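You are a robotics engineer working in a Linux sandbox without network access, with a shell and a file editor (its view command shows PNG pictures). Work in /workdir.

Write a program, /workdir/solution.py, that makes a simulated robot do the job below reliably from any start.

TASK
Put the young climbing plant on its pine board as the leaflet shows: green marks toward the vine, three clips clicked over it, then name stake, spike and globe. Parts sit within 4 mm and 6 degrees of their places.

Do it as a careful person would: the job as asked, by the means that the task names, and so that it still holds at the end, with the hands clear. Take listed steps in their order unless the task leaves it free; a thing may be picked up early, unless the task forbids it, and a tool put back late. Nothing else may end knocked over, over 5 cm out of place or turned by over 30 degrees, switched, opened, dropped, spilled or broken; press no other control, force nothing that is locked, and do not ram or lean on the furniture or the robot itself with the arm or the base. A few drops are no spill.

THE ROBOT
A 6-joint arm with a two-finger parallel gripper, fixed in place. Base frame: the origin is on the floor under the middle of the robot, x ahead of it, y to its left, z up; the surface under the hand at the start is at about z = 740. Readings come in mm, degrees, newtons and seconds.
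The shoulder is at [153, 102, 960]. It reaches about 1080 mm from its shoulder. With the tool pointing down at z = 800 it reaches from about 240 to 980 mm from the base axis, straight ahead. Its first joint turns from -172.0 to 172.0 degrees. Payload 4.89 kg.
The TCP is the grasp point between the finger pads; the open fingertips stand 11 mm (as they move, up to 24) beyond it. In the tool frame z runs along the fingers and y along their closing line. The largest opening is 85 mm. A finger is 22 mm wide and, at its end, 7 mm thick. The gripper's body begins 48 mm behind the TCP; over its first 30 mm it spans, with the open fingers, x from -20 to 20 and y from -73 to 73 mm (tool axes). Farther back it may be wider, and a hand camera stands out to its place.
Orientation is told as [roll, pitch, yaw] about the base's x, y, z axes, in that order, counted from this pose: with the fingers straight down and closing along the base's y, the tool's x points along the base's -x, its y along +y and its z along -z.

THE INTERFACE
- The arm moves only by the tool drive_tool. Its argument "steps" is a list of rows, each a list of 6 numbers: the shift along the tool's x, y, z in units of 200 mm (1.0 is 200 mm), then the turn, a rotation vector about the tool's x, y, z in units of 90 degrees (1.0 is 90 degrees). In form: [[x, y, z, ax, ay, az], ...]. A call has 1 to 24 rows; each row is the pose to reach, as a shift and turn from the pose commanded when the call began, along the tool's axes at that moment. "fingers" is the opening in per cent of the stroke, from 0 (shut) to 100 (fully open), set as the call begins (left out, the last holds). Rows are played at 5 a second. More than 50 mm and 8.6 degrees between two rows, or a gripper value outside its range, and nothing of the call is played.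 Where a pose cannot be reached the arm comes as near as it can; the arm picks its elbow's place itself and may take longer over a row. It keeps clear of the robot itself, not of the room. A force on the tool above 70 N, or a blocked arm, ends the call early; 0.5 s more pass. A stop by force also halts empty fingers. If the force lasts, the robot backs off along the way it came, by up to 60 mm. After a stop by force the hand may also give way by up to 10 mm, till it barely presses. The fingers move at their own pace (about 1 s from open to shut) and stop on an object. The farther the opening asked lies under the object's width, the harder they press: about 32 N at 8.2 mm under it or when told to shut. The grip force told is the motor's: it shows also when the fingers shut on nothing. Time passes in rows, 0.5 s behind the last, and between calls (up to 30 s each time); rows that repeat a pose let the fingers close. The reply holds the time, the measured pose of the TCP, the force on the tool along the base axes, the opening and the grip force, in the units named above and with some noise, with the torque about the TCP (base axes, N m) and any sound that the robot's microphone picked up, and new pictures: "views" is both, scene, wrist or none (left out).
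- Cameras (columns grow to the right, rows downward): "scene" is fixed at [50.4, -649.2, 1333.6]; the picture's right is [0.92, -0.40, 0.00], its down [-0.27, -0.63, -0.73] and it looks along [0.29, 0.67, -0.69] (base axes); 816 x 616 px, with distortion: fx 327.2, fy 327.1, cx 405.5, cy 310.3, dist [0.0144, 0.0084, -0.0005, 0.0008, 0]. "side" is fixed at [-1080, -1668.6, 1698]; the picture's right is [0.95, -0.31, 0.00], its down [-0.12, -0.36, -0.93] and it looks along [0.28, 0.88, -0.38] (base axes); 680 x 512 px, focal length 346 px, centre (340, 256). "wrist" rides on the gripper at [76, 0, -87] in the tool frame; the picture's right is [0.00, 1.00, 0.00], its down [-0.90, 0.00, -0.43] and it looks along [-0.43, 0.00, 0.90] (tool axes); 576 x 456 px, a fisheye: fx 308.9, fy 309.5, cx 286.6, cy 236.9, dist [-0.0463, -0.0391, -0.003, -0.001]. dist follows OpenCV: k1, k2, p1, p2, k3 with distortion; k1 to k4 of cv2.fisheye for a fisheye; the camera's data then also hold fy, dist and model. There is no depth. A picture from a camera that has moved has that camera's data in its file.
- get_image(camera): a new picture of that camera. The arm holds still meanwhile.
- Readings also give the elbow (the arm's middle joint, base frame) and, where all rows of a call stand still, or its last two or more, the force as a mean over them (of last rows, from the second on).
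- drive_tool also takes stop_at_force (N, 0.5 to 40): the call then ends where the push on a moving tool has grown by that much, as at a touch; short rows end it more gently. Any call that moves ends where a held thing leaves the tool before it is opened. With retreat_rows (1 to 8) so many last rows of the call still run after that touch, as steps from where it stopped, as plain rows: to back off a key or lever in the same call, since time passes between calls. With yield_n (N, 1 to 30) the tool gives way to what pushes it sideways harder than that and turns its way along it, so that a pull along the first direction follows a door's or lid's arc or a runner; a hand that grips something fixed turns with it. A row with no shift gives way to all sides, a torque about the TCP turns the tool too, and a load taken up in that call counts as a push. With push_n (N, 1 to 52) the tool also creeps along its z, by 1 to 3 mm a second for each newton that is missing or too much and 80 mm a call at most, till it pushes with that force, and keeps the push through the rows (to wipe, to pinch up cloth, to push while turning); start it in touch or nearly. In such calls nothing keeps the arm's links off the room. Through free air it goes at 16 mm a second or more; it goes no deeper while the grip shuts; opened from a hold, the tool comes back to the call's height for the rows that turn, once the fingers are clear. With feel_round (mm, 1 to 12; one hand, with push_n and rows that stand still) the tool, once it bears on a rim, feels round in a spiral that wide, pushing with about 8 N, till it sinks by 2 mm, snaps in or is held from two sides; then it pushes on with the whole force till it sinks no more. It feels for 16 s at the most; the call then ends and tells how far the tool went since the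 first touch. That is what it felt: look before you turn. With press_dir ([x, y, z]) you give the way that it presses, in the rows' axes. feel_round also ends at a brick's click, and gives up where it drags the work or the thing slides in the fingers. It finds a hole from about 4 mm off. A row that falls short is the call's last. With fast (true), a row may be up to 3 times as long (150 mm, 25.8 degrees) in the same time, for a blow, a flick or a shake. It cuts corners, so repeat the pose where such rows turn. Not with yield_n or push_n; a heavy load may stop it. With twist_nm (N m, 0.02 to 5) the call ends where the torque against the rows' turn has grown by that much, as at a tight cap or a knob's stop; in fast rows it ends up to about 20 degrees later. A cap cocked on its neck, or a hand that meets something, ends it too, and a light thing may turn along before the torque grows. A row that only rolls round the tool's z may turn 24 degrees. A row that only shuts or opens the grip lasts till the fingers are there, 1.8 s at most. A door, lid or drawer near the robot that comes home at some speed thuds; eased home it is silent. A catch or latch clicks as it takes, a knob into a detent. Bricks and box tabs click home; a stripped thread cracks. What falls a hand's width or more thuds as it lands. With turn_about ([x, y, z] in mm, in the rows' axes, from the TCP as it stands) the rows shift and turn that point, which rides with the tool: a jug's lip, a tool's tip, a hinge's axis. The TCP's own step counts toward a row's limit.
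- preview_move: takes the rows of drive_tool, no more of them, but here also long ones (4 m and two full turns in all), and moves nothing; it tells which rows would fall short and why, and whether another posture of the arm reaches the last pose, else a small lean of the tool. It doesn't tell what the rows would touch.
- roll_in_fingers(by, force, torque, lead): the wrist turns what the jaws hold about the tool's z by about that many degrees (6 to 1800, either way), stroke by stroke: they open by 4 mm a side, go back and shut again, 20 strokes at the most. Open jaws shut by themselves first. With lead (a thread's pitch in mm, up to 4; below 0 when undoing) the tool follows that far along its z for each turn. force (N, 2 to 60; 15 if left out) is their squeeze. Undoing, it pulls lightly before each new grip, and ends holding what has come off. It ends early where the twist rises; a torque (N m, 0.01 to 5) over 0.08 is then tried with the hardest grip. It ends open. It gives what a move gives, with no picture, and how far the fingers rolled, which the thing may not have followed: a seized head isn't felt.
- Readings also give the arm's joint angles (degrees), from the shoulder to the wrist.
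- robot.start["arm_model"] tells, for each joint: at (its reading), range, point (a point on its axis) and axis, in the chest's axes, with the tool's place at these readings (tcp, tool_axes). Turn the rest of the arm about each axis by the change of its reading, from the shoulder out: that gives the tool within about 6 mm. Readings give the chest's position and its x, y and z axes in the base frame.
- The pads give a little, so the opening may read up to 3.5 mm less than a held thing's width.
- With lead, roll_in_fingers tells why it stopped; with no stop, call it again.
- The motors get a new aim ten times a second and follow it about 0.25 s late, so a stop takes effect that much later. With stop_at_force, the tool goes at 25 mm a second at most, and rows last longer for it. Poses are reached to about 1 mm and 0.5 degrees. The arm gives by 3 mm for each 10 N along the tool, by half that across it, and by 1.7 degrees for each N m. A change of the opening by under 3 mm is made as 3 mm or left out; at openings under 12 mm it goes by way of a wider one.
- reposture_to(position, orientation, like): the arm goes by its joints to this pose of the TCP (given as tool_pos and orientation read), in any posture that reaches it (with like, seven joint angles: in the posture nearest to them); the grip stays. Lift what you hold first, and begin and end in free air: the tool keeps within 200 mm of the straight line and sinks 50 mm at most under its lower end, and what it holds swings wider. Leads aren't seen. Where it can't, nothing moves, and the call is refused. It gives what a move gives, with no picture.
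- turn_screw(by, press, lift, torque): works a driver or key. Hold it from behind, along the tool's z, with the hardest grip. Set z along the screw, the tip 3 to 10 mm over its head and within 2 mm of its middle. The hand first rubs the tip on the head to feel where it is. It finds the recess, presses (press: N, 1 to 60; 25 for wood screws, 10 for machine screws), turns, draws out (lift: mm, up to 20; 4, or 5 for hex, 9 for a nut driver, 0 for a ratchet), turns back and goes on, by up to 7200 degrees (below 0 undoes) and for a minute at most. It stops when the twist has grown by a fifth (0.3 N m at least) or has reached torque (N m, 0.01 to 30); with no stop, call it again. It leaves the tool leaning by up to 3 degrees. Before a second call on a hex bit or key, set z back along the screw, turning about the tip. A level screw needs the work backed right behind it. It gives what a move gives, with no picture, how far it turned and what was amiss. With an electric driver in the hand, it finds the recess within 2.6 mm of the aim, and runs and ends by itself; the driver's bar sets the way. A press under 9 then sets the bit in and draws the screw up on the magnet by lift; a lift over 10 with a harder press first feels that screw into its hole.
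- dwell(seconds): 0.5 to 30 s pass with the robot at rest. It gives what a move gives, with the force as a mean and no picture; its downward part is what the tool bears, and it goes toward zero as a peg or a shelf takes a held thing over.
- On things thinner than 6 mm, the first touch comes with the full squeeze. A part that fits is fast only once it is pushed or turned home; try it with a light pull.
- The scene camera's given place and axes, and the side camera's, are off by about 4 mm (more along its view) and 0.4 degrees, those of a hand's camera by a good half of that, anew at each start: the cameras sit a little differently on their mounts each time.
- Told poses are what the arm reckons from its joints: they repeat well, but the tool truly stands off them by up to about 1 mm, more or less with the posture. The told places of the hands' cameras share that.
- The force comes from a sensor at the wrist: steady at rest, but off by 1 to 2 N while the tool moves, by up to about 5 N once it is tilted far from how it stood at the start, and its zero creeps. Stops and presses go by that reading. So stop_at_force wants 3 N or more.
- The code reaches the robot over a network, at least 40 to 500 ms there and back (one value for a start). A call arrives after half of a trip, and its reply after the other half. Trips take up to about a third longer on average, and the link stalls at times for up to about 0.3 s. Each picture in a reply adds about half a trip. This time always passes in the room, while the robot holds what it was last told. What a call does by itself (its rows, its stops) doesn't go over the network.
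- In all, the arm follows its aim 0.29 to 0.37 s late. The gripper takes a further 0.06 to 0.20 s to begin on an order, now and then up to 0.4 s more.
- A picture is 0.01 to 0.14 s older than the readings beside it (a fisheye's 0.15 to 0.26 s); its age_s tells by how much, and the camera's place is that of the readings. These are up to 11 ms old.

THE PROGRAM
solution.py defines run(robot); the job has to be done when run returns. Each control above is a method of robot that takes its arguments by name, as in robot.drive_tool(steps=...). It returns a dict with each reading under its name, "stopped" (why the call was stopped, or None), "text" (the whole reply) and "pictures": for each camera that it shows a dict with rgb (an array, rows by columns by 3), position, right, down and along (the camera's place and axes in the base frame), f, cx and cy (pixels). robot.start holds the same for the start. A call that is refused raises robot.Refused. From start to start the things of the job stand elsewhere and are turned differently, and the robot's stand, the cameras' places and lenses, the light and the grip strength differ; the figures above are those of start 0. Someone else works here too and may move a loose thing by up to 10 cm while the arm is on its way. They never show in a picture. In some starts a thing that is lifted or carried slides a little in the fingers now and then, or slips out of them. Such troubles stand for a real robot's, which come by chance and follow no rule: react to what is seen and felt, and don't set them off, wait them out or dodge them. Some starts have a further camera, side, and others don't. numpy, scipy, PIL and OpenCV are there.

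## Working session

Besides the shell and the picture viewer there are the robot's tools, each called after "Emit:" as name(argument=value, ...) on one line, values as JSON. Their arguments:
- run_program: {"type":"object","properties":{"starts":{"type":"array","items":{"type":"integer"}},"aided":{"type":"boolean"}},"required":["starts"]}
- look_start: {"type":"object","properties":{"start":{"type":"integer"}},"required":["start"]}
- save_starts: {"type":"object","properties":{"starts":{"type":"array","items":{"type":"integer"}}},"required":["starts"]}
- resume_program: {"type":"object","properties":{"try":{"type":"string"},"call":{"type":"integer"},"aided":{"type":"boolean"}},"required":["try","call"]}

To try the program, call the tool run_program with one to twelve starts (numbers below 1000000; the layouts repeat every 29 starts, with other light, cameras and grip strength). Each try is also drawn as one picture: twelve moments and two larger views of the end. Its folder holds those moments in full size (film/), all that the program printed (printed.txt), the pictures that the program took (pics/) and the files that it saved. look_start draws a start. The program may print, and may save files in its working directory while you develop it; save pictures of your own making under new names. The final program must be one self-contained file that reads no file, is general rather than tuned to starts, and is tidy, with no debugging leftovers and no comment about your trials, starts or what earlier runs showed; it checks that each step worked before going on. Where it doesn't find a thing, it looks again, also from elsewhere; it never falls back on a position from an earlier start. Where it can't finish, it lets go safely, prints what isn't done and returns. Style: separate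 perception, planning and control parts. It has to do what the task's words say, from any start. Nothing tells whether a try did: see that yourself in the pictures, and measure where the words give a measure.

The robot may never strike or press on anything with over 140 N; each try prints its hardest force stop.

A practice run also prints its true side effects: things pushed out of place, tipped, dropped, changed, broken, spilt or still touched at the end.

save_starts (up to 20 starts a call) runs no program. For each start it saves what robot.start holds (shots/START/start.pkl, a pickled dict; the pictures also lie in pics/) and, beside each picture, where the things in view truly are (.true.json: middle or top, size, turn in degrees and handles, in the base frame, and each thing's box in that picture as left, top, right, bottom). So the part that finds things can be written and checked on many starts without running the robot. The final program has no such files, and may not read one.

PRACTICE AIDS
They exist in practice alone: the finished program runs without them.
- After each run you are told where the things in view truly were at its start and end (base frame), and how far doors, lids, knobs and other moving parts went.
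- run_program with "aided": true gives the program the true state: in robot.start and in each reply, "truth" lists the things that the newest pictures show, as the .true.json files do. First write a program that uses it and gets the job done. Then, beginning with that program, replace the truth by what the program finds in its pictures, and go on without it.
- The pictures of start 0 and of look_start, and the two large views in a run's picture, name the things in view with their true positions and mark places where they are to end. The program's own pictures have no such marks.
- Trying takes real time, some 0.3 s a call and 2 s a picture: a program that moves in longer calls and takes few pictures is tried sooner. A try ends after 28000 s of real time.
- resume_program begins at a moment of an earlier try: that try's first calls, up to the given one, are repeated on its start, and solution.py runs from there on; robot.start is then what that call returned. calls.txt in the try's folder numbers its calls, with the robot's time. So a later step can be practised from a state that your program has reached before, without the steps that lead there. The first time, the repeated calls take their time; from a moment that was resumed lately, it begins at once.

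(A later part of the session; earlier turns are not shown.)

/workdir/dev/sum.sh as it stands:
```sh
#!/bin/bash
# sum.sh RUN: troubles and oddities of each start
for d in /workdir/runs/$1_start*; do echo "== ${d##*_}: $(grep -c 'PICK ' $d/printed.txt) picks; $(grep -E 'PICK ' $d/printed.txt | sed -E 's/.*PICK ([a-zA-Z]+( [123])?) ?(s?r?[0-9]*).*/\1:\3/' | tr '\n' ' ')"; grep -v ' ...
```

Emit:
run_program(starts=[178,179,180,181,182,183,184,185,186,187,188,189], aided=true)

```text
start 178: the program ran to its end; ended at 854 s after 383 calls; force stops 0; side effects: none; picture: runs/093_start178/film.png
truly, at the start (base frame, mm): filled nursery pot middle [750.0, 17.0, 811.0], turned 151.0 degrees; notched pine board middle [469.0, 30.0, 767.0], turned 47.0 degrees; young climbing plant middle [540.0, 166.0, 918.0], turned -43.0 degrees; white name stake middle [893.0, -336.0, 797.0], turned -43.0 degrees; clay watering spike middle [558.0, -117.0, 788.0], turned 123.0 degrees; blue watering globe middle [977.0, -239.0, 797.0], turned 144.0 degrees; green vine clip middle [954.0, -84.0, 756.0], turned -118.0 degrees; green vine clip middle [802.0, -313.0, 756.0], turned 47.0 degrees; green vine clip middle [847.0, -379.0, 756.0], turned 159.0 degrees; staking kit board middle [698.0, -32.0, 761.0], turned -43.0 degrees
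truly, at the end (base frame, mm): filled nursery pot middle [748.0, 21.0, 811.0], turned 16.0 degrees; notched pine board middle [739.0, 49.0, 979.0], turned 17.0 degrees; young climbing plant middle [750.0, 12.0, 980.0], turned 17.0 degrees; white name stake middle [713.0, -24.0, 868.0], turned 16.0 degrees; clay watering spike middle [801.0, 8.0, 843.0], turned -80.0 degrees; blue watering globe middle [802.0, 9.0, 892.0], turned -115.0 degrees; green vine clip middle [743.0, 37.0, 924.0], turned 17.0 degrees; green vine clip middle [743.0, 37.0, 1064.0], turned 17.0 degrees; green vine clip middle [743.0, 37.0, 994.0], turned 17.0 degrees
truly, parts that move: mailer right front ear turns from 90 (shut) to 0 (open) degrees: -0 at the start, -0 to -0 on the way, -0 at the end; mailer front wall turns from 90 (shut) to 0 (open) degrees: 0 at the start, 0 to 0 on the way, 0 at the end; mailer left front ear turns from 90 (shut) to 0 (open) degrees: -0 at the start, -0 to -0 on the way, -0 at the end
e<insert<seat F [-1.6  1.3  1.8] w 47.5 g 10.2 p [800.5, -5.4, 945.2] 
[379 844s]  move line<insert<seat F [-1.2  1.4  3.1] w 47.5 g 10.7 p [800.7, -5.2, 921.0] stopped in row 8: the force on the tool changed by as much as was aske
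[380 846s]  move grip<release<insert F [-1.4  1.6  2.7] w 56.8 g 0.0 p [800.7, -5.2, 921.0] 
[382 848s] track pot ok 0.94/54 e[-1.2  0.3  0.6] y1.5 t0/0 sits<seat
[382 848s] track spike ok 0.94/35 e[-0.6  0.3 -1. ] y0.0 t0/0 sits<seat
[382 848s] track globe ok 0.9/116 e[-1.1  2.5 -0.9] y0.0 t3/0 sits<seat
[382 848s] SITS globe True [0.6 3.3]
[383 854s] END cpu 138

start 179: the program ran to its end; ended at 729 s after 363 calls; force stops 0; side effects: none; picture: runs/093_start179/film.png
truly, at the start (base frame, mm): filled nursery pot middle [697.0, -25.0, 811.0], turned -45.0 degrees; notched pine board middle [438.0, 14.0, 767.0], turned 45.0 degrees; young climbing plant middle [515.0, 147.0, 918.0], turned -45.0 degrees; white name stake middle [847.0, -369.0, 797.0], turned -45.0 degrees; clay watering spike middle [799.0, -98.0, 788.0], turned 156.0 degrees; blue watering globe middle [977.0, -310.0, 797.0], turned 99.0 degrees; green vine clip middle [698.0, -287.0, 756.0], turned -72.0 degrees; green vine clip middle [532.0, 8.0, 756.0], turned -76.0 degrees; green vine clip middle [724.0, -360.0, 752.0], turned 45.0 degrees
truly, at the end (base frame, mm): filled nursery pot middle [698.0, -24.0, 811.0], turned 8.0 degrees; notched pine board middle [694.0, 5.0, 979.0], turned 8.0 degrees; young climbing plant middle [699.0, -31.0, 980.0], turned 9.0 degrees; white name stake middle [656.0, -63.0, 868.0], turned 8.0 degrees; clay watering spike middle [748.0, -45.0, 843.0], turned 151.0 degrees; blue watering globe middle [749.0, -44.0, 892.0], turned -169.0 degrees; green vine clip middle [696.0, -8.0, 924.0], turned 8.0 degrees; green vine clip middle [696.0, -8.0, 994.0], turned 8.0 degrees; green vine clip middle [696.0, -8.0, 1064.0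], turned 8.0 degrees
truly, parts that move: mailer left front ear turns from 90 (shut) to 0 (open) degrees: -0 at the start, -0 to -0 on the way, -0 at the end; mailer front wall turns from 90 (shut) to 0 (open) degrees: 0 at the start, 0 to 0 on the way, 0 at the end; mailer right front ear turns from 90 (shut) to 0 (open) degrees: -0 at the start, -0 to -0 on the way, -0 at the end
ve line<insert<seat F [ 0.4  1.8 -0.7] w 47.6 g 16.5 p [745.2, -56.1, 944.6] 
[359 719s]  move line<insert<seat F [1. 2. 1.] w 47.6 g 16.1 p [745.7, -56.5, 920.3] stopped in row 9: the force on the tool changed by as much as was aske
[360 721s]  move grip<release<insert F [0.7 1.8 0.6] w 56.4 g 0.1 p [745.7, -56.5, 920.3] 
[362 723s] track pot ok 0.96/52 e[-0.6  1.   0.9] y0.7 t0/0 sits<seat
[362 723s] track spike ok 0.97/36 e[ 0.3  1.  -0.9] y0.0 t0/0 sits<seat
[362 723s] track globe ok 0.9/111 e[ 0.6  2.4 -0.6] y0.0 t3/0 sits<seat
[362 723s] SITS globe True [0.9 2.8]
[363 729s] END cpu 123

start 180: the program ran to its end; ended at 721 s after 356 calls; force stops 0; side effects: none; picture: runs/093_start180/film.png
truly, at the start (base frame, mm): filled nursery pot middle [764.0, 0.0, 811.0], turned -60.0 degrees; notched pine board middle [489.0, 28.0, 767.0], turned 45.0 degrees; young climbing plant middle [566.0, 160.0, 918.0], turned -45.0 degrees; white name stake middle [896.0, -358.0, 797.0], turned -45.0 degrees; clay watering spike middle [831.0, -245.0, 788.0], turned -160.0 degrees; blue watering globe middle [991.0, -139.0, 797.0], turned -108.0 degrees; green vine clip middle [531.0, 92.0, 756.0], turned 109.0 degrees; green vine clip middle [786.0, -165.0, 756.0], turned 110.0 degrees; green vine clip middle [889.0, -62.0, 756.0], turned -165.0 degrees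; staking kit board middle [715.0, -44.0, 761.0], turned -45.0 degrees
truly, at the end (base frame, mm): filled nursery pot middle [765.0, 2.0, 811.0], turned 5.0 degrees; notched pine board middle [762.0, 32.0, 979.0], turned 6.0 degrees; young climbing plant middle [765.0, -6.0, 980.0], turned 6.0 degrees; white name stake middle [722.0, -35.0, 868.0], turned 6.0 degrees; clay watering spike middle [815.0, -21.0, 843.0], turned -57.0 degrees; blue watering globe middle [815.0, -20.0, 892.0], turned -63.0 degrees; green vine clip middle [764.0, 19.0, 1064.0], turned 6.0 degrees; green vine clip middle [764.0, 19.0, 994.0], turned 6.0 degrees; green vine clip middle [764.0, 19.0, 924.0], turned 6.0 degrees
truly, parts that move: mailer right front ear turns from 90 (shut) to 0 (open) degrees: -0 at the start, -0 to -0 on the way, -0 at the end; mailer right inner wall turns from 90 (shut) to 0 (open) degrees: 0 at the start, 0 to 0 on the way, 0 at the end; mailer right outer wall turns from 90 (shut) to 0 (open) degrees: -0 at the start, -0 to -0 on the way, -0 at the end; mailer front wall turns from 90 (shut) to 0 (open) degrees: 0 at the start, 0 to 0 on the way, 0 at the end; mailer left front ear turns from 90 (shut) to 0 (open) degrees: -0 at the start, -0 to -0 on the way, -0 at the end; mailer left inner wall turns from 90 (shut) to 0 (open) degrees: 0 at the start, 0 to 0 on the way, 0 at the end
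sert<seat F [ 1.1 -0.8 -0.4] w 47.7 g 13.4 p [810.9, -32.0, 944.0] 
[352 711s]  move line<insert<seat F [ 1.6 -0.4  0.8] w 47.7 g 14.3 p [811.0, -32.0, 920.5] stopped in row 8: the force on the tool changed by as much as was aske
[353 713s]  move grip<release<insert F [ 1.5 -0.4  0.2] w 56.4 g 0.1 p [811.0, -32.0, 920.5] 
[355 715s] track pot ok 0.92/61 e[-1.   1.3  0.1] y1.7 t0/0 sits<seat
[355 715s] track spike ok 0.95/41 e[-0.4  1.3 -1.5] y0.0 t1/0 sits<seat
[355 715s] track globe ok 0.89/117 e[ 0.6  2.3 -1.2] y0.0 t2/0 sits<seat
[355 715s] SITS globe True [0.7 2.5]
[356 721s] END cpu 119

start 181: the program ran to its end; ended at 706 s after 359 calls; force stops 0; side effects: none; picture: runs/093_start181/film.png
truly, at the start (base frame, mm): filled nursery pot middle [740.0, -162.0, 811.0], turned -19.0 degrees; notched pine board middle [578.0, 91.0, 767.0], turned 0.0 degrees; young climbing plant middle [727.0, 130.0, 918.0], turned -90.0 degrees; white name stake middle [593.0, -469.0, 797.0], turned -90.0 degrees; clay watering spike middle [579.0, -165.0, 788.0], turned 159.0 degrees; blue watering globe middle [689.0, -514.0, 797.0], turned 46.0 degrees; green vine clip middle [599.0, -529.0, 756.0], turned 22.0 degrees; green vine clip middle [621.0, -386.0, 756.0], turned -77.0 degrees; green vine clip middle [579.0, -336.0, 756.0], turned -170.0 degrees; staking kit board middle [687.0, -120.0, 761.0], turned -90.0 degrees
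truly, at the end (base frame, mm): filled nursery pot middle [741.0, -159.0, 811.0], turned -19.0 degrees; notched pine board middle [750.0, -131.0, 979.0], turned -19.0 degrees; young climbing plant middle [738.0, -167.0, 980.0], turned -18.0 degrees; white name stake middle [686.0, -175.0, 868.0], turned -18.0 degrees; clay watering spike middle [776.0, -200.0, 843.0], turned -96.0 degrees; blue watering globe middle [777.0, -200.0, 892.0], turned 141.0 degrees; green vine clip middle [746.0, -144.0, 1064.0], turned -19.0 degrees; green vine clip middle [746.0, -143.0, 994.0], turned -19.0 degrees; green vine clip middle [746.0, -143.0, 924.0], turned -19.0 degrees
truly, parts that move: mailer right front ear turns from 90 (shut) to 0 (open) degrees: -0 at the start, -0 to -0 on the way, -0 at the end; mailer right inner wall turns from 90 (shut) to 0 (open) degrees: 0 at the start, 0 to 0 on the way, 0 at the end; mailer right outer wall turns from 90 (shut) to 0 (open) degrees: -0 at the start, -0 to -0 on the way, -0 at the end; mailer front wall turns from 90 (shut) to 0 (open) degrees: 0 at the start, 0 to 0 on the way, 0 at the end; mailer left front ear turns from 90 (shut) to 0 (open) degrees: -0 at the start, -0 to -0 on the way, -0 at the end; mailer left inner wall turns from 90 (shut) to 0 (open) degrees: 0 at the start, 0 to 0 on the way, 0 at the end; mailer left outer wall turns from 90 (shut) to 0 (open) degrees: -0 at the start, -0 to -0 on the way, -0 at the end
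ert<seat F [-1.   1.  -3.3] w 47.6 g 16.3 p [768.6, -208.6, 945.5] 
[355 698s]  move line<insert<seat F [-0.3  0.9 -1.7] w 47.6 g 16.4 p [769.0, -208.4, 920.9] stopped in row 8: the force on the tool changed by as much as was aske
[356 699s]  move grip<release<insert F [-0.4  0.7 -2.1] w 56.4 g 0.0 p [769.0, -208.4, 920.9] 
[358 701s] track pot ok 0.92/58 e[ 0.8  0.9 -0.2] y0.8 t0/0 sits<seat
[358 701s] track spike ok 0.9/42 e[ 1.1  0.2 -2.2] y0.0 t1/0 sits<seat
[358 701s] track globe ok 0.9/118 e[ 1.7  1.9 -1.9] y0.0 t2/0 sits<seat
[358 701s] SITS globe True [0.7 2.4]
[359 706s] END cpu 124

start 182: the program ran to its end; ended at 954 s after 380 calls; force stops 0; side effects: none; picture: runs/093_start182/film.png
truly, at the start (base frame, mm): filled nursery pot middle [743.0, -45.0, 811.0], turned 160.0 degrees; notched pine board middle [453.0, -15.0, 767.0], turned 47.0 degrees; young climbing plant middle [526.0, 120.0, 918.0], turned -43.0 degrees; white name stake middle [873.0, -387.0, 797.0], turned -43.0 degrees; clay watering spike middle [794.0, -213.0, 788.0], turned -76.0 degrees; blue watering globe middle [1008.0, -301.0, 797.0], turned -63.0 degrees; green vine clip middle [474.0, -91.0, 756.0], turned 98.0 degrees; green vine clip middle [800.0, -298.0, 756.0], turned 79.0 degrees; green vine clip middle [871.0, -120.0, 756.0], turned 96.0 degrees; staking kit board middle [682.0, -79.0, 761.0], turned -43.0 degrees
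truly, at the end (base frame, mm): filled nursery pot middle [741.0, -44.0, 811.0], turned 15.0 degrees; notched pine board middle [733.0, -15.0, 979.0], turned 16.0 degrees; young climbing plant middle [744.0, -52.0, 980.0], turned 15.0 degrees; white name stake middle [704.0, -88.0, 868.0], turned 15.0 degrees; clay watering spike middle [795.0, -59.0, 843.0], turned 14.0 degrees; blue watering globe middle [795.0, -59.0, 892.0], turned 36.0 degrees; green vine clip middle [737.0, -28.0, 1064.0], turned 16.0 degrees; green vine clip middle [737.0, -28.0, 994.0], turned 16.0 degrees; green vine clip middle [737.0, -28.0, 924.0], turned 16.0 degrees
e<insert<seat F [-3.2 -1.  -0.1] w 47.6 g 10.7 p [793.6, -70.6, 919.7] stopped in row 8: the force on the tool changed by as much as was aske
[377 944s]  move grip<release<insert F [-3.3 -1.  -0.5] w 56.8 g 0.1 p [793.5, -70.5, 919.7] 
[379 946s] track pot ok 0.94/53 e[0.1 0.7 0.5] y0.4 t0/0 sits<seat
[379 946s] track spike ok 1.0/35 e[-0.2  1.  -1.1] y0.0 t1/0 sits<seat
[379 946s] track globe ok 0.81/116 e[ 0.9  3.  -0.6] y0.0 t2/0 sits<seat
[379 946s] SITS globe True [1.4 2.2]
[380 954s]  move rise<stand_clear F [ 0.2 -1.1  0.6] w 56.8 g 0.1 p [611.9, -97.8, 1260.0] 
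[380 954s] END cpu 137

start 183: the program ran to its end; ended at 1197 s after 458 calls; force stops 0; side effects: cl spike on the floor; picture: runs/093_start183/film.png
truly, at the start (base frame, mm): filled nursery pot middle [754.0, 244.0, 811.0], turned 166.0 degrees; notched pine board middle [581.0, 494.0, 767.0], turned 0.0 degrees; young climbing plant middle [729.0, 535.0, 918.0], turned -90.0 degrees; white name stake middle [603.0, -66.0, 797.0], turned -90.0 degrees; clay watering spike middle [537.0, 235.0, 788.0], turned 13.0 degrees; blue watering globe middle [730.0, -80.0, 797.0], turned 98.0 degrees; green vine clip middle [624.0, 425.0, 756.0], turned -48.0 degrees; green vine clip middle [534.0, 362.0, 756.0], turned 156.0 degrees; green vine clip middle [579.0, -136.0, 756.0], turned -165.0 degrees
truly, at the end (base frame, mm): filled nursery pot middle [753.0, 246.0, 811.0], turned 17.0 degrees; notched pine board middle [744.0, 275.0, 979.0], turned 17.0 degrees; young climbing plant middle [754.0, 239.0, 980.0], turned 17.0 degrees; white name stake middle [718.0, 201.0, 868.0], turned 18.0 degrees; clay watering spike middle [269.0, 151.0, 11.0], turned 150.0 degrees; blue watering globe middle [730.0, -80.0, 797.0], turned 98.0 degrees; green vine clip middle [748.0, 262.0, 924.0], turned 17.0 degrees; green vine clip middle [748.0, 262.0, 994.0], turned 17.0 degrees; green vine clip middle [748.0, 262.0, 1064.0], turned 17.0 degrees
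.3] y0.3 t0/0 look_closely<locate
[451 1158s] track spike ok 0.57/78 e[531.4 103.6 848.7] y0.0 t134/79 look_closely<locate
[452 1160s]  move travel<look_at<look_round F [-2.3  2.3  0.1] w 85.3 g 0.0 p [825.8, 176.2, 942.9] 
[454 1162s]  move travel<look_at<look_round F [-1.   1.4  0.2] w 85.3 g 0.0 p [811.6, 197.6, 961.2] 
[457 1165s] track spike ok 0.58/57 e[525.7 104.1 848.9] y0.0 t141/79 locate<take
[457 1165s] find spike NO 0.0/48  refind<locate
[457 1165s] FALLEN spike NO 0.34/92  refind<locate
spike: the spike cannot be grasped where it is
Not done: spike, globe
[458 1197s] END cpu 452

start 184: the program ran to its end; ended at 755 s after 380 calls; force stops 0; side effects: none; picture: runs/093_start184/film.png
truly, at the start (base frame, mm): filled nursery pot middle [704.0, -36.0, 811.0], turned -43.0 degrees; notched pine board middle [445.0, -4.0, 767.0], turned 47.0 degrees; young climbing plant middle [517.0, 131.0, 918.0], turned -43.0 degrees; white name stake middle [864.0, -375.0, 797.0], turned -43.0 degrees; clay watering spike middle [938.0, -128.0, 788.0], turned 87.0 degrees; blue watering globe middle [984.0, -197.0, 797.0], turned -164.0 degrees; green vine clip middle [812.0, -226.0, 756.0], turned 56.0 degrees; green vine clip middle [786.0, -163.0, 756.0], turned -81.0 degrees; green vine clip middle [779.0, -399.0, 754.0], turned 106.0 degrees; staking kit board middle [673.0, -68.0, 761.0], turned -43.0 degrees
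truly, at the end (base frame, mm): filled nursery pot middle [705.0, -34.0, 811.0], turned 7.0 degrees; notched pine board middle [702.0, -4.0, 979.0], turned 7.0 degrees; young climbing plant middle [707.0, -42.0, 980.0], turned 8.0 degrees; white name stake middle [663.0, -73.0, 868.0], turned 7.0 degrees; clay watering spike middle [755.0, -55.0, 843.0], turned 147.0 degrees; blue watering globe middle [755.0, -55.0, 892.0], turned -102.0 degrees; green vine clip middle [704.0, -17.0, 994.0], turned 7.0 degrees; green vine clip middle [704.0, -17.0, 924.0], turned 7.0 degrees; green vine clip middle [704.0, -17.0, 1064.0], turned 7.0 degrees
truly, parts that move: mailer right front ear turns from 90 (shut) to 0 (open) degrees: -0 at the start, -0 to -0 on the way, -0 at the end; mailer right inner wall turns from 90 (shut) to 0 (open) degrees: 0 at the start, 0 to 0 on the way, 0 at the end; mailer right outer wall turns from 90 (shut) to 0 (open) degrees: -0 at the start, -0 to -0 on the way, -0 at the end; mailer front wall turns from 90 (shut) to 0 (open) degrees: 0 at the start, 0 to 0 on the way, 0 at the end; mailer left inner wall turns from 90 (shut) to 0 (open) degrees: 0 at the start, 0 to 0 on the way, 0 at the end; mailer left outer wall turns from 90 (shut) to 0 (open) degrees: -0 at the start, -0 to -0 on the way, -0 at the end
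sert<seat F [-1.7  0.4  4.8] w 47.7 g 18.1 p [752.4, -63.6, 924.2] stopped in row 9: the force on the tool changed by as much as was aske
[377 747s]  move grip<release<insert F [-1.5  0.3  4.2] w 56.4 g 0.0 p [752.4, -63.6, 924.2] 
[379 750s] track pot ok 0.87/60 e[-0.8  2.1  0.3] y1.0 t0/0 sits<seat
[379 750s] track spike ok 0.96/46 e[-0.2  0.4 -1. ] y0.0 t1/0 sits<seat
[379 750s] track globe ok 0.83/114 e[ 0.1  3.9 -0.8] y0.0 t4/0 sits<seat
[379 750s] SITS globe True [0.6 3.7]
[380 755s]  move rise<stand_clear F [ 0.4 -0.5  0.1] w 56.4 g 0.1 p [612.3, -97.0, 1260.0] 
[380 755s] END cpu 149

start 185: the program ran to its end; ended at 709 s after 353 calls; force stops 0; side effects: none; picture: runs/093_start185/film.png
truly, at the start (base frame, mm): filled nursery pot middle [798.0, -22.0, 811.0], turned 10.0 degrees; notched pine board middle [503.0, 8.0, 767.0], turned 46.0 degrees; young climbing plant middle [578.0, 142.0, 918.0], turned -44.0 degrees; white name stake middle [917.0, -370.0, 797.0], turned -44.0 degrees; clay watering spike middle [915.0, -223.0, 788.0], turned 64.0 degrees; blue watering globe middle [954.0, -334.0, 797.0], turned 133.0 degrees; green vine clip middle [842.0, -376.0, 756.0], turned 63.0 degrees; green vine clip middle [699.0, -231.0, 756.0], turned -71.0 degrees; green vine clip middle [886.0, -298.0, 756.0], turned -25.0 degrees
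truly, at the end (base frame, mm): filled nursery pot middle [795.0, -20.0, 811.0], turned 5.0 degrees; notched pine board middle [792.0, 9.0, 979.0], turned 7.0 degrees; young climbing plant middle [796.0, -28.0, 980.0], turned 6.0 degrees; white name stake middle [751.0, -58.0, 868.0], turned 5.0 degrees; clay watering spike middle [845.0, -44.0, 843.0], turned 170.0 degrees; blue watering globe middle [845.0, -44.0, 892.0], turned -122.0 degrees; green vine clip middle [794.0, -3.0, 994.0], turned 7.0 degrees; green vine clip middle [794.0, -3.0, 924.0], turned 7.0 degrees; green vine clip middle [794.0, -3.0, 1064.0], turned 7.0 degrees
truly, parts that move: mailer left front ear turns from 90 (shut) to 0 (open) degrees: -0 at the start, -0 to -0 on the way, -0 at the end; mailer front wall turns from 90 (shut) to 0 (open) degrees: 0 at the start, 0 to 0 on the way, 0 at the end; mailer left inner wall turns from 90 (shut) to 0 (open) degrees: 0 at the start, 0 to 0 on the way, 0 at the end; mailer right front ear turns from 90 (shut) to 0 (open) degrees: -0 at the start, -0 to -0 on the way, -0 at the end; mailer right inner wall turns from 90 (shut) to 0 (open) degrees: 0 at the start, 0 to 0 on the way, 0 at the end; mailer right outer wall turns from 90 (shut) to 0 (open) degrees: -0 at the start, -0 to -0 on the way, -0 at the end
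<insert<seat F [-0.4 -1.3 -3.5] w 47.5 g 19.7 p [841.8, -54.9, 922.5] stopped in row 9: the force on the tool changed by as much as was aske
[350 701s]  move grip<release<insert F [-0.4 -1.1 -4.4] w 56.3 g 0.1 p [841.8, -54.9, 922.5] 
[352 703s] track pot ok 0.91/62 e[0.  0.9 0.3] y0.8 t0/0 sits<seat
[352 703s] track spike ok 0.86/44 e[-0.1  0.6 -1.3] y0.0 t1/0 sits<seat
[352 703s] track globe ok 0.87/114 e[ 0.8  2.9 -1.2] y0.0 t3/0 sits<seat
[352 703s] SITS globe True [0.6 2.8]
[353 709s]  move rise<stand_clear F [-0.5 -0.7  0.8] w 56.3 g 0.2 p [615.1, -79.8, 1260.2] 
[353 709s] END cpu 116

start 186: the program ran to its end; ended at 685 s after 338 calls; force stops 0; side effects: none; picture: runs/093_start186/film.png
truly, at the start (base frame, mm): filled nursery pot middle [599.0, -198.0, 811.0], turned -55.0 degrees; notched pine board middle [420.0, 50.0, 767.0], turned 0.0 degrees; young climbing plant middle [568.0, 90.0, 918.0], turned -90.0 degrees; white name stake middle [438.0, -510.0, 797.0], turned -90.0 degrees; clay watering spike middle [436.0, -454.0, 788.0], turned -10.0 degrees; blue watering globe middle [550.0, -545.0, 797.0], turned -175.0 degrees; green vine clip middle [674.0, -406.0, 756.0], turned -89.0 degrees; green vine clip middle [525.0, -381.0, 756.0], turned 20.0 degrees; green vine clip middle [447.0, -590.0, 753.0], turned 104.0 degrees
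truly, at the end (base frame, mm): filled nursery pot middle [635.0, -208.0, 811.0], turned -19.0 degrees; notched pine board middle [644.0, -180.0, 979.0], turned -18.0 degrees; young climbing plant middle [632.0, -216.0, 980.0], turned -18.0 degrees; white name stake middle [579.0, -225.0, 868.0], turned -19.0 degrees; clay watering spike middle [671.0, -250.0, 843.0], turned 121.0 degrees; blue watering globe middle [671.0, -250.0, 892.0], turned -64.0 degrees; green vine clip middle [640.0, -192.0, 994.0], turned -18.0 degrees; green vine clip middle [640.0, -192.0, 924.0], turned -18.0 degrees; green vine clip middle [640.0, -192.0, 1064.0], turned -18.0 degrees
t<seat F [-3.1 -0.6 -1.2] w 47.7 g 23.7 p [661.9, -259.5, 944.9] 
[334 676s]  move line<insert<seat F [-2.9 -0.2  0.1] w 47.7 g 23.5 p [662.1, -259.2, 920.2] stopped in row 9: the force on the tool changed by as much as was aske
[335 677s]  move grip<release<insert F [-3.3 -0.5 -0.4] w 56.4 g 0.0 p [662.1, -259.2, 920.2] 
[337 680s] track pot ok 0.93/54 e[-0.4  0.8  0.2] y1.4 t0/0 sits<seat
[337 680s] track spike ok 0.91/34 e[ 0.1  1.4 -1.3] y0.0 t0/0 sits<seat
[337 680s] track globe ok 0.86/111 e[ 1.8  3.  -0.8] y0.0 t3/0 sits<seat
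[337 680s] SITS globe True [1.  2.6]
[338 684s] END cpu 132

start 187: the program ran to its end; ended at 878 s after 392 calls; force stops 0; side effects: none; picture: runs/093_start187/film.png
truly, at the start (base frame, mm): filled nursery pot middle [807.0, -131.0, 811.0], turned 140.0 degrees; notched pine board middle [510.0, -57.0, 767.0], turned 44.0 degrees; young climbing plant middle [587.0, 76.0, 918.0], turned -46.0 degrees; white name stake middle [914.0, -444.0, 797.0], turned -46.0 degrees; clay watering spike middle [875.0, -405.0, 788.0], turned -24.0 degrees; blue watering globe middle [1058.0, -270.0, 797.0], turned 97.0 degrees; green vine clip middle [766.0, 4.0, 756.0], turned 77.0 degrees; green vine clip middle [852.0, -302.0, 756.0], turned 123.0 degrees; green vine clip middle [790.0, -305.0, 756.0], turned -72.0 degrees
truly, at the end (base frame, mm): filled nursery pot middle [807.0, -129.0, 811.0], turned -9.0 degrees; notched pine board middle [812.0, -99.0, 979.0], turned -9.0 degrees; young climbing plant middle [805.0, -137.0, 980.0], turned -8.0 degrees; white name stake middle [755.0, -154.0, 868.0], turned -9.0 degrees; clay watering spike middle [849.0, -163.0, 843.0], turned 60.0 degrees; blue watering globe middle [850.0, -162.0, 892.0], turned 143.0 degrees; green vine clip middle [809.0, -112.0, 994.0], turned -9.0 degrees; green vine clip middle [809.0, -112.0, 1064.0], turned -9.0 degrees; green vine clip middle [809.0, -112.0, 924.0], turned -9.0 degrees
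truly, parts that move: mailer left front ear turns from 90 (shut) to 0 (open) degrees: -0 at the start, -0 to -0 on the way, -0 at the end; mailer left outer wall turns from 90 (shut) to 0 (open) degrees: -0 at the start, -0 to -0 on the way, -0 at the end; mailer front wall turns from 90 (shut) to 0 (open) degrees: 0 at the start, 0 to 0 on the way, 0 at the end; mailer left inner wall turns from 90 (shut) to 0 (open) degrees: 0 at the start, 0 to 0 on the way, 0 at the end; mailer right front ear turns from 90 (shut) to 0 (open) degrees: -0 at the start, -0 to -0 on the way, -0 at the end; mailer right inner wall turns from 90 (shut) to 0 (open) degrees: 0 at the start, 0 to 0 on the way, 0 at the end; mailer right outer wall turns from 90 (shut) to 0 (open) degrees: -0 at the start, -0 to -0 on the way, -0 at the end
<seat F [-3.2 -1.7  2.8] w 47.6 g 14.4 p [844.1, -172.4, 922.5] stopped in row 9: the force on the tool changed by as much as was aske
[389 869s]  move grip<release<insert F [-3.3 -1.9  1.8] w 56.3 g 0.0 p [844.0, -172.5, 922.5] 
[391 871s] track pot ok 0.75/100 e[-0.9  1.7  0.8] y1.6 t0/0 sits<seat
[391 871s] track spike ok 0.89/45 e[-0.5  0.1 -0.6] y0.0 t1/0 sits<seat
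[391 871s] track globe ok 0.82/115 e[-0.4  0.3 -0.5] y0.0 t2/0 sits<seat
[391 871s] SITS globe True [0.3 1.7]
[392 878s]  move rise<stand_clear F [ 0.4 -0.1 -0.2] w 56.3 g 0.1 p [599.7, -159.1, 1260.0] 
[392 878s] END cpu 152

start 188: the program ran to its end; ended at 788 s after 390 calls; force stops 0; side effects: none; picture: runs/093_start188/film.png
truly, at the start (base frame, mm): filled nursery pot middle [575.0, -260.0, 811.0], turned -90.0 degrees; notched pine board middle [420.0, -50.0, 767.0], turned 0.0 degrees; young climbing plant middle [568.0, -10.0, 918.0], turned -90.0 degrees; white name stake middle [438.0, -610.0, 797.0], turned -90.0 degrees; clay watering spike middle [450.0, -717.0, 754.0], turned -176.0 degrees; blue watering globe middle [569.0, -598.0, 797.0], turned 139.0 degrees; green vine clip middle [478.0, -409.0, 756.0], turned -13.0 degrees; green vine clip middle [513.0, -499.0, 756.0], turned 96.0 degrees; green vine clip middle [396.0, -441.0, 756.0], turned 164.0 degrees; staking kit board middle [530.0, -260.0, 761.0], turned -90.0 degrees
truly, at the end (base frame, mm): filled nursery pot middle [607.0, -272.0, 811.0], turned -23.0 degrees; notched pine board middle [618.0, -244.0, 979.0], turned -23.0 degrees; young climbing plant middle [603.0, -280.0, 980.0], turned -22.0 degrees; white name stake middle [551.0, -284.0, 868.0], turned -23.0 degrees; clay watering spike middle [640.0, -315.0, 843.0], turned 31.0 degrees; blue watering globe middle [641.0, -315.0, 892.0], turned -113.0 degrees; green vine clip middle [613.0, -256.0, 924.0], turned -23.0 degrees; green vine clip middle [613.0, -256.0, 1064.0], turned -23.0 degrees; green vine clip middle [613.0, -256.0, 994.0], turned -23.0 degrees
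truly, parts that move: mailer right front ear turns from 90 (shut) to 0 (open) degrees: -0 at the start, -0 to -0 on the way, -0 at the end; mailer front wall turns from 90 (shut) to 0 (open) degrees: 0 at the start, 0 to 0 on the way, 0 at the end; mailer right outer wall turns from 90 (shut) to 0 (open) degrees: -0 at the start, -0 to -0 on the way, -0 at the end; mailer right inner wall turns from 90 (shut) to 0 (open) degrees: 0 at the start, 0 to 0 on the way, 0 at the end; mailer left inner wall turns from 90 (shut) to 0 (open) degrees: 0 at the start, 0 to 0 on the way, 0 at the end; mailer left outer wall turns from 90 (shut) to 0 (open) degrees: -0 at the start, -0 to -0 on the way, -0 at the end
nsert<seat F [-1.9  0.2 -0.6] w 47.5 g 8.2 p [631.7, -323.8, 920.8] stopped in row 9: the force on the tool changed by as much as was aske
[387 780s]  move grip<release<insert F [-1.9  0.  -1.4] w 56.2 g 0.0 p [631.7, -323.7, 920.8] 
[389 782s] track pot ok 0.91/57 e[0.2 1.  0.1] y1.0 t0/0 sits<seat
[389 782s] track spike ok 0.95/41 e[-0.1 -0.5 -1.3] y0.0 t1/0 sits<seat
[389 782s] track globe ok 0.91/113 e[ 0.9  2.  -1.3] y0.0 t4/0 sits<seat
[389 782s] SITS globe True [0.4 3.5]
[390 788s]  move rise<stand_clear F [ 0.9  0.7 -0.3] w 56.2 g 0.0 p [528.2, -324.4, 1259.6] 
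[390 788s] END cpu 134

start 189: the program ran to its end; ended at 800 s after 397 calls; force stops 0; side effects: none; picture: runs/093_start189/film.png
truly, at the start (base frame, mm): filled nursery pot middle [674.0, 45.0, 811.0], turned -149.0 degrees; notched pine board middle [403.0, 49.0, 767.0], turned 45.0 degrees; young climbing plant middle [479.0, 182.0, 918.0], turned -45.0 degrees; white name stake middle [812.0, -334.0, 797.0], turned -45.0 degrees; clay watering spike middle [798.0, -78.0, 788.0], turned -110.0 degrees; blue watering globe middle [847.0, -246.0, 797.0], turned -129.0 degrees; green vine clip middle [753.0, -385.0, 754.0], turned 151.0 degrees; green vine clip middle [764.0, -229.0, 756.0], turned 124.0 degrees; green vine clip middle [877.0, -68.0, 756.0], turned 87.0 degrees; staking kit board middle [629.0, -21.0, 761.0], turned -45.0 degrees
truly, at the end (base frame, mm): filled nursery pot middle [674.0, 44.0, 811.0], turned 6.0 degrees; notched pine board middle [670.0, 74.0, 979.0], turned 6.0 degrees; young climbing plant middle [674.0, 36.0, 980.0], turned 7.0 degrees; white name stake middle [630.0, 6.0, 868.0], turned 6.0 degrees; clay watering spike middle [724.0, 22.0, 843.0], turned -69.0 degrees; blue watering globe middle [724.0, 23.0, 892.0], turned -22.0 degrees; green vine clip middle [672.0, 61.0, 994.0], turned 6.0 degrees; green vine clip middle [672.0, 61.0, 1064.0], turned 6.0 degrees; green vine clip middle [672.0, 61.0, 924.0], turned 6.0 degrees
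insert<seat F [-2.5  1.1  3. ] w 47.7 g 17.8 p [721.3, 10.6, 920.7] stopped in row 8: the force on the tool changed by as much as was aske
[394 793s]  move grip<release<insert F [-2.6  0.9  2.2] w 56.3 g 0.1 p [721.3, 10.7, 920.7] 
[396 795s] track pot ok 0.96/51 e[-0.6  0.4  0.5] y1.3 t0/0 sits<seat
[396 795s] track spike ok 0.94/36 e[-0.3  0.2 -1. ] y0.0 t0/0 sits<seat
[396 795s] track globe ok 0.91/118 e[ 0.8  2.2 -0.7] y0.0 t3/0 sits<seat
[396 795s] SITS globe True [0.8 3.4]
[397 800s]  move rise<stand_clear F [-0.5 -0.3 -1. ] w 56.3 g 0.1 p [619.0, -38.0, 1260.5] 
[397 800s] END cpu 140
```

```bash
cd /workdir && bash dev/sum.sh 093; grep -n -i "spike\|slipped" runs/093_start183/printed.txt | cut -c1-220 | head -60; python3 v/t76.py 093
```

```text
== start178: 11 picks; clip 2:s2 board:0 plant:0 clip 1:0 clip 2:s0 clip 2:0 clip 3:s1 clip 3:0 stake 1: spike:0 globe:0 
[17 68s] FALLEN clip 3 NO 0.64/199  refind<follow_up
== start179: 10 picks; board:0 plant:0 clip 1:0 clip 2:3 clip 2:0 clip 3:s15 clip 3:0 stake 1: spike:0 globe:0 
clip 2: the clip 2 does not go in
== start180: 10 picks; clip 1:s4 clip 3:s26 board:0 plant:0 clip 1:0 clip 2:3 clip 3:0 stake 1: spike:0 globe:0 
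== start181: 11 picks; clip 1:s0 clip 2:s0 board:0 plant:0 clip 1:0 clip 2:0 clip 3:s17 clip 3:0 stake:0 spike:0 globe:0 
== start182: 13 picks; clip 1:s14 clip 2:s3 board 2: plant:0 clip 1:0 FAILED: clip 1:0 clip 2:0 clip 3:s3 clip 3:0 stake 1: spike:0 globe:0 
== start183: 9 picks; clip 1:s24 clip 2:s29 board 1: plant:0 clip 1:0 clip 2:0 clip 3:s0 clip 3:0 stake:0 
spike: could not find the spike
spike: the spike cannot be grasped where it is
spike: could not find the spike
spike: the spike cannot be grasped where it is
spike: the spike cannot be grasped where it is
Not done: spike, globe
[317 661s] FALLEN spike NO 0/0  refind<locate
[325 679s] FALLEN spike NO 0.16/17  refind<search
[332 722s] FALLEN spike NO 0.34/108  refind<follow_up
[340 746s] FALLEN spike NO 0.49/2  refind<search
[346 776s] FALLEN spike NO 0.27/46  refind<follow_up
[354 801s] FALLEN spike NO 1.0/1  refind<search
== start184: 11 picks; clip 1:s18 clip 2:s30 board:0 plant:0 clip 1:0 clip 2:0 clip 3:s1 clip 3:0 stake 1: spike:0 globe:0 
[19 58s] FALLEN spike ok 0.95/37 0.95 e[-0.7 -2.  -2.9] y0.0 t0/0 up[0.01, 0.0, 1.0] refind<search
== start185: 10 picks; board:0 plant:0 clip 1:0 clip 2:s1 clip 2:0 clip 3:s26 clip 3:0 stake 1: spike:0 globe:0 
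== start186: 9 picks; clip 1:s17 board:0 plant:0 clip 1:0 clip 2:0 clip 3:3 stake:4 spike:0 globe:0 
== start187: 11 picks; clip 2:s42 clip 3:s1 board:0 plant:0 clip 1:0 clip 2:0 clip 3:0 spike:s0 stake:0 spike:0 globe 2: 
[37 131s] FALLEN clip 2 NO 0.66/137  refind<locate
== start188: 11 picks; clip 1:s1 clip 3:s1 board:0 plant:0 clip 1:0 clip 2:3 clip 3:0 stake 1: spike:s6 spike:0 globe:0 
== start189: 13 picks; clip 2:s1 board:0 plant 1: clip 1:0 FAILED: clip 1:1 clip 2:s0 clip 2:0 clip 3:s1 clip 3:0 stake 1: spike:0 globe:0 
10:[13 40s] find spike ok 1.0/45 e[-0.2 -0.5 -0.2] y0.0 t0/0 find_bench
170:[227 498s] track spike ok 0.57/30 e[260.   94.5 777. ] y0.0 t0/79 follow<put_down
173:[234 508s] track spike ok 0.53/43 e[262.8  95.  775.1] y0.0 t14/79 follow<look_at
177:[237 515s] track spike NO 0.24/55 e[262.8  95.  775.1] y0.0 t14/79 follow<pick
178:[237 515s] find spike NO 0.7/37  follow<pick
224:[293 619s] track spike NO 0.11/81 e[262.8  95.  775.1] y0.0 t14/79 follow<insert
225:[293 619s] find spike NO 0.61/48  follow<insert
228:[300 629s] track spike NO 0.22/87 e[262.8  95.  775.1] y0.0 t14/79 follow<insert
229:[300 629s] find spike NO 0.56/61  follow<insert
235:[309 645s] track spike ok 0.5/65 e[210.4 110.7 764.2] y0.0 t15/79 follow<sits
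239:[309 645s] ===== spike cpu 129
241:[311 650s] track spike NO 0.28/118 e[210.4 110.7 764.2] y0.0 t15/79 look_closely<locate
242:[311 650s] find spike NO 0.35/77  locate<take
243:[317 661s] track spike NO 0.02/124 e[210.4 110.7 764.2] y0.0 t15/79 locate<take
244:[317 661s] find spike NO 0.35/53  refind<locate
245:[317 661s] FALLEN spike NO 0/0  refind<locate
246:[325 679s] find spike NO 0.79/24  refind<search
247:[325 679s] FALLEN spike NO 0.16/17  refind<search
248:[332 722s] find spike NO 0.79/24  refind<follow_up
249:[332 722s] FALLEN spike NO 0.34/108  refind<follow_up
250:[340 746s] find spike NO 1.0/1  refind<search
251:[340 746s] FALLEN spike NO 0.49/2  refind<search
252:[346 776s] find spike NO 1.0/1  refind<follow_up
253:[346 776s] FALLEN spike NO 0.27/46  refind<follow_up
254:[354 801s] find spike NO 0.13/4  refind<search
255:[354 801s] FALLEN spike NO 1.0/1  refind<search
256:spike: could not find the spike
258:[358 831s] track spike NO 0.06/45 e[210.4 110.7 764.2] y0.0 t15/79 follow<look_at
259:[358 831s] find spike NO 0/0  follow<look_at
261:[360 836s] track spike NO 0.27/121 e[210.4 110.7 764.2] y0.0 t15/79 look_closely<locate
262:[360 836s] find spike NO 0.28/88  locate<take
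263:[366 846s] track spike NO 0.02/131 e[210.4 110.7 764.2] y0.0 t15/79 locate<take
264:[366 846s] find spike NO 0.45/56  refind<locate
265:[366 846s] FALLEN spike NO 0/0  refind<locate
266:[374 864s] find spike NO 0.76/24  refind<search
267:[374 864s] FALLEN spike ok 0.74/11 0.75 e[524.4  84.4 859.8] y0.0 t135/79 up[-0.71, 0.0, -0.7] refind<search
268:[376 881s] track spike ok 0.83/48 e[526.7  88.3 860. ] y0.0 t138/79 look_closely<locate
270:[382 888s] track spike ok 0.64/61 e[522.5 100.6 852.8] y0.0 t136/79 locate<take
271:[382 888s] find spike NO 0.85/1  refind<locate
272:[382 888s] FALLEN spike NO 0.11/94  refind<locate
273:spike: the spike cannot be grasped where it is
274:[384 918s] track spike ok 0.48/92 e[515.9 112.5 847.5] y0.0 t125/79 follow<look_at
277:[388 925s] track spike ok 0.77/44 e[522.3 107.7 847.8] y0.0 t130/79 look_closely<locate
278:[394 931s] track spike NO 0.63/74 e[522.3 107.7 847.8] y0.0 t130/79 locate<take
279:[394 931s] find spike NO 1.0/10  refind<locate
280:[394 931s] FALLEN spike NO 0.27/109  refind<locate
281:[402 956s] find spike NO 0.25/12  refind<search
282:[402 956s] FALLEN spike NO 0.24/17  refind<search
283:[410 1004s] find spike NO 0.25/12  refind<follow_up
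284:[410 1004s] FALLEN spike NO 0.38/101  refind<follow_up
285:[418 1027s] find spike NO 0.92/24  refind<search
286:[418 1027s] FALLEN spike NO 0.5/2  refind<search
287:[424 1057s] find spike NO 0.92/24  refind<follow_up
288:[424 1057s] FALLEN spike NO 0/0  refind<follow_up
289:[432 1077s] find spike NO 0.0/13  refind<search
290:[432 1077s] FALLEN spike NO 1.0/1  refind<search
291:spike: could not find the spike
292:[435 1105s] track spike ok 0.43/80 e[518.6 103.9 852.7] y0.0 t140/79 follow<look_at
295:[439 1113s] track spike ok 0.69/78 e[523.4 100.7 854.1] y0.0 t135/79 look_closely<locate
298:[445 1120s] track spike ok 0.68/55 e[525.4 102.5 852.8] y0.0 t137/79 locate<take
093 clip 1 12 [lean,clip,potslide] before/held/after mean [-0.2  3.7 -1.4  2.2  2.4 -1.4  2.2] sd [0.4 0.3 0.4 1.1 1.5 0.4 1.1] min clip [-2.2 -1.9]
093 clip 2 12 [lean,clip,potslide] before/held/after mean [ 0.9  4.9 -1.2  0.6  2.2 -1.1  0.1] sd [1.2 1.6 0.5 0.5 1.2 0.6 0.3] min clip [-2.3 -2.2]
093 clip 3 12 [lean,clip,potslide] before/held/after mean [ 0.2  4.2 -0.9  0.4 -0.2 -1.   0.1] sd [0.4 0.6 0.5 0.5 1.1 0.6 0.3] min clip [-1.6 -2.1]
```

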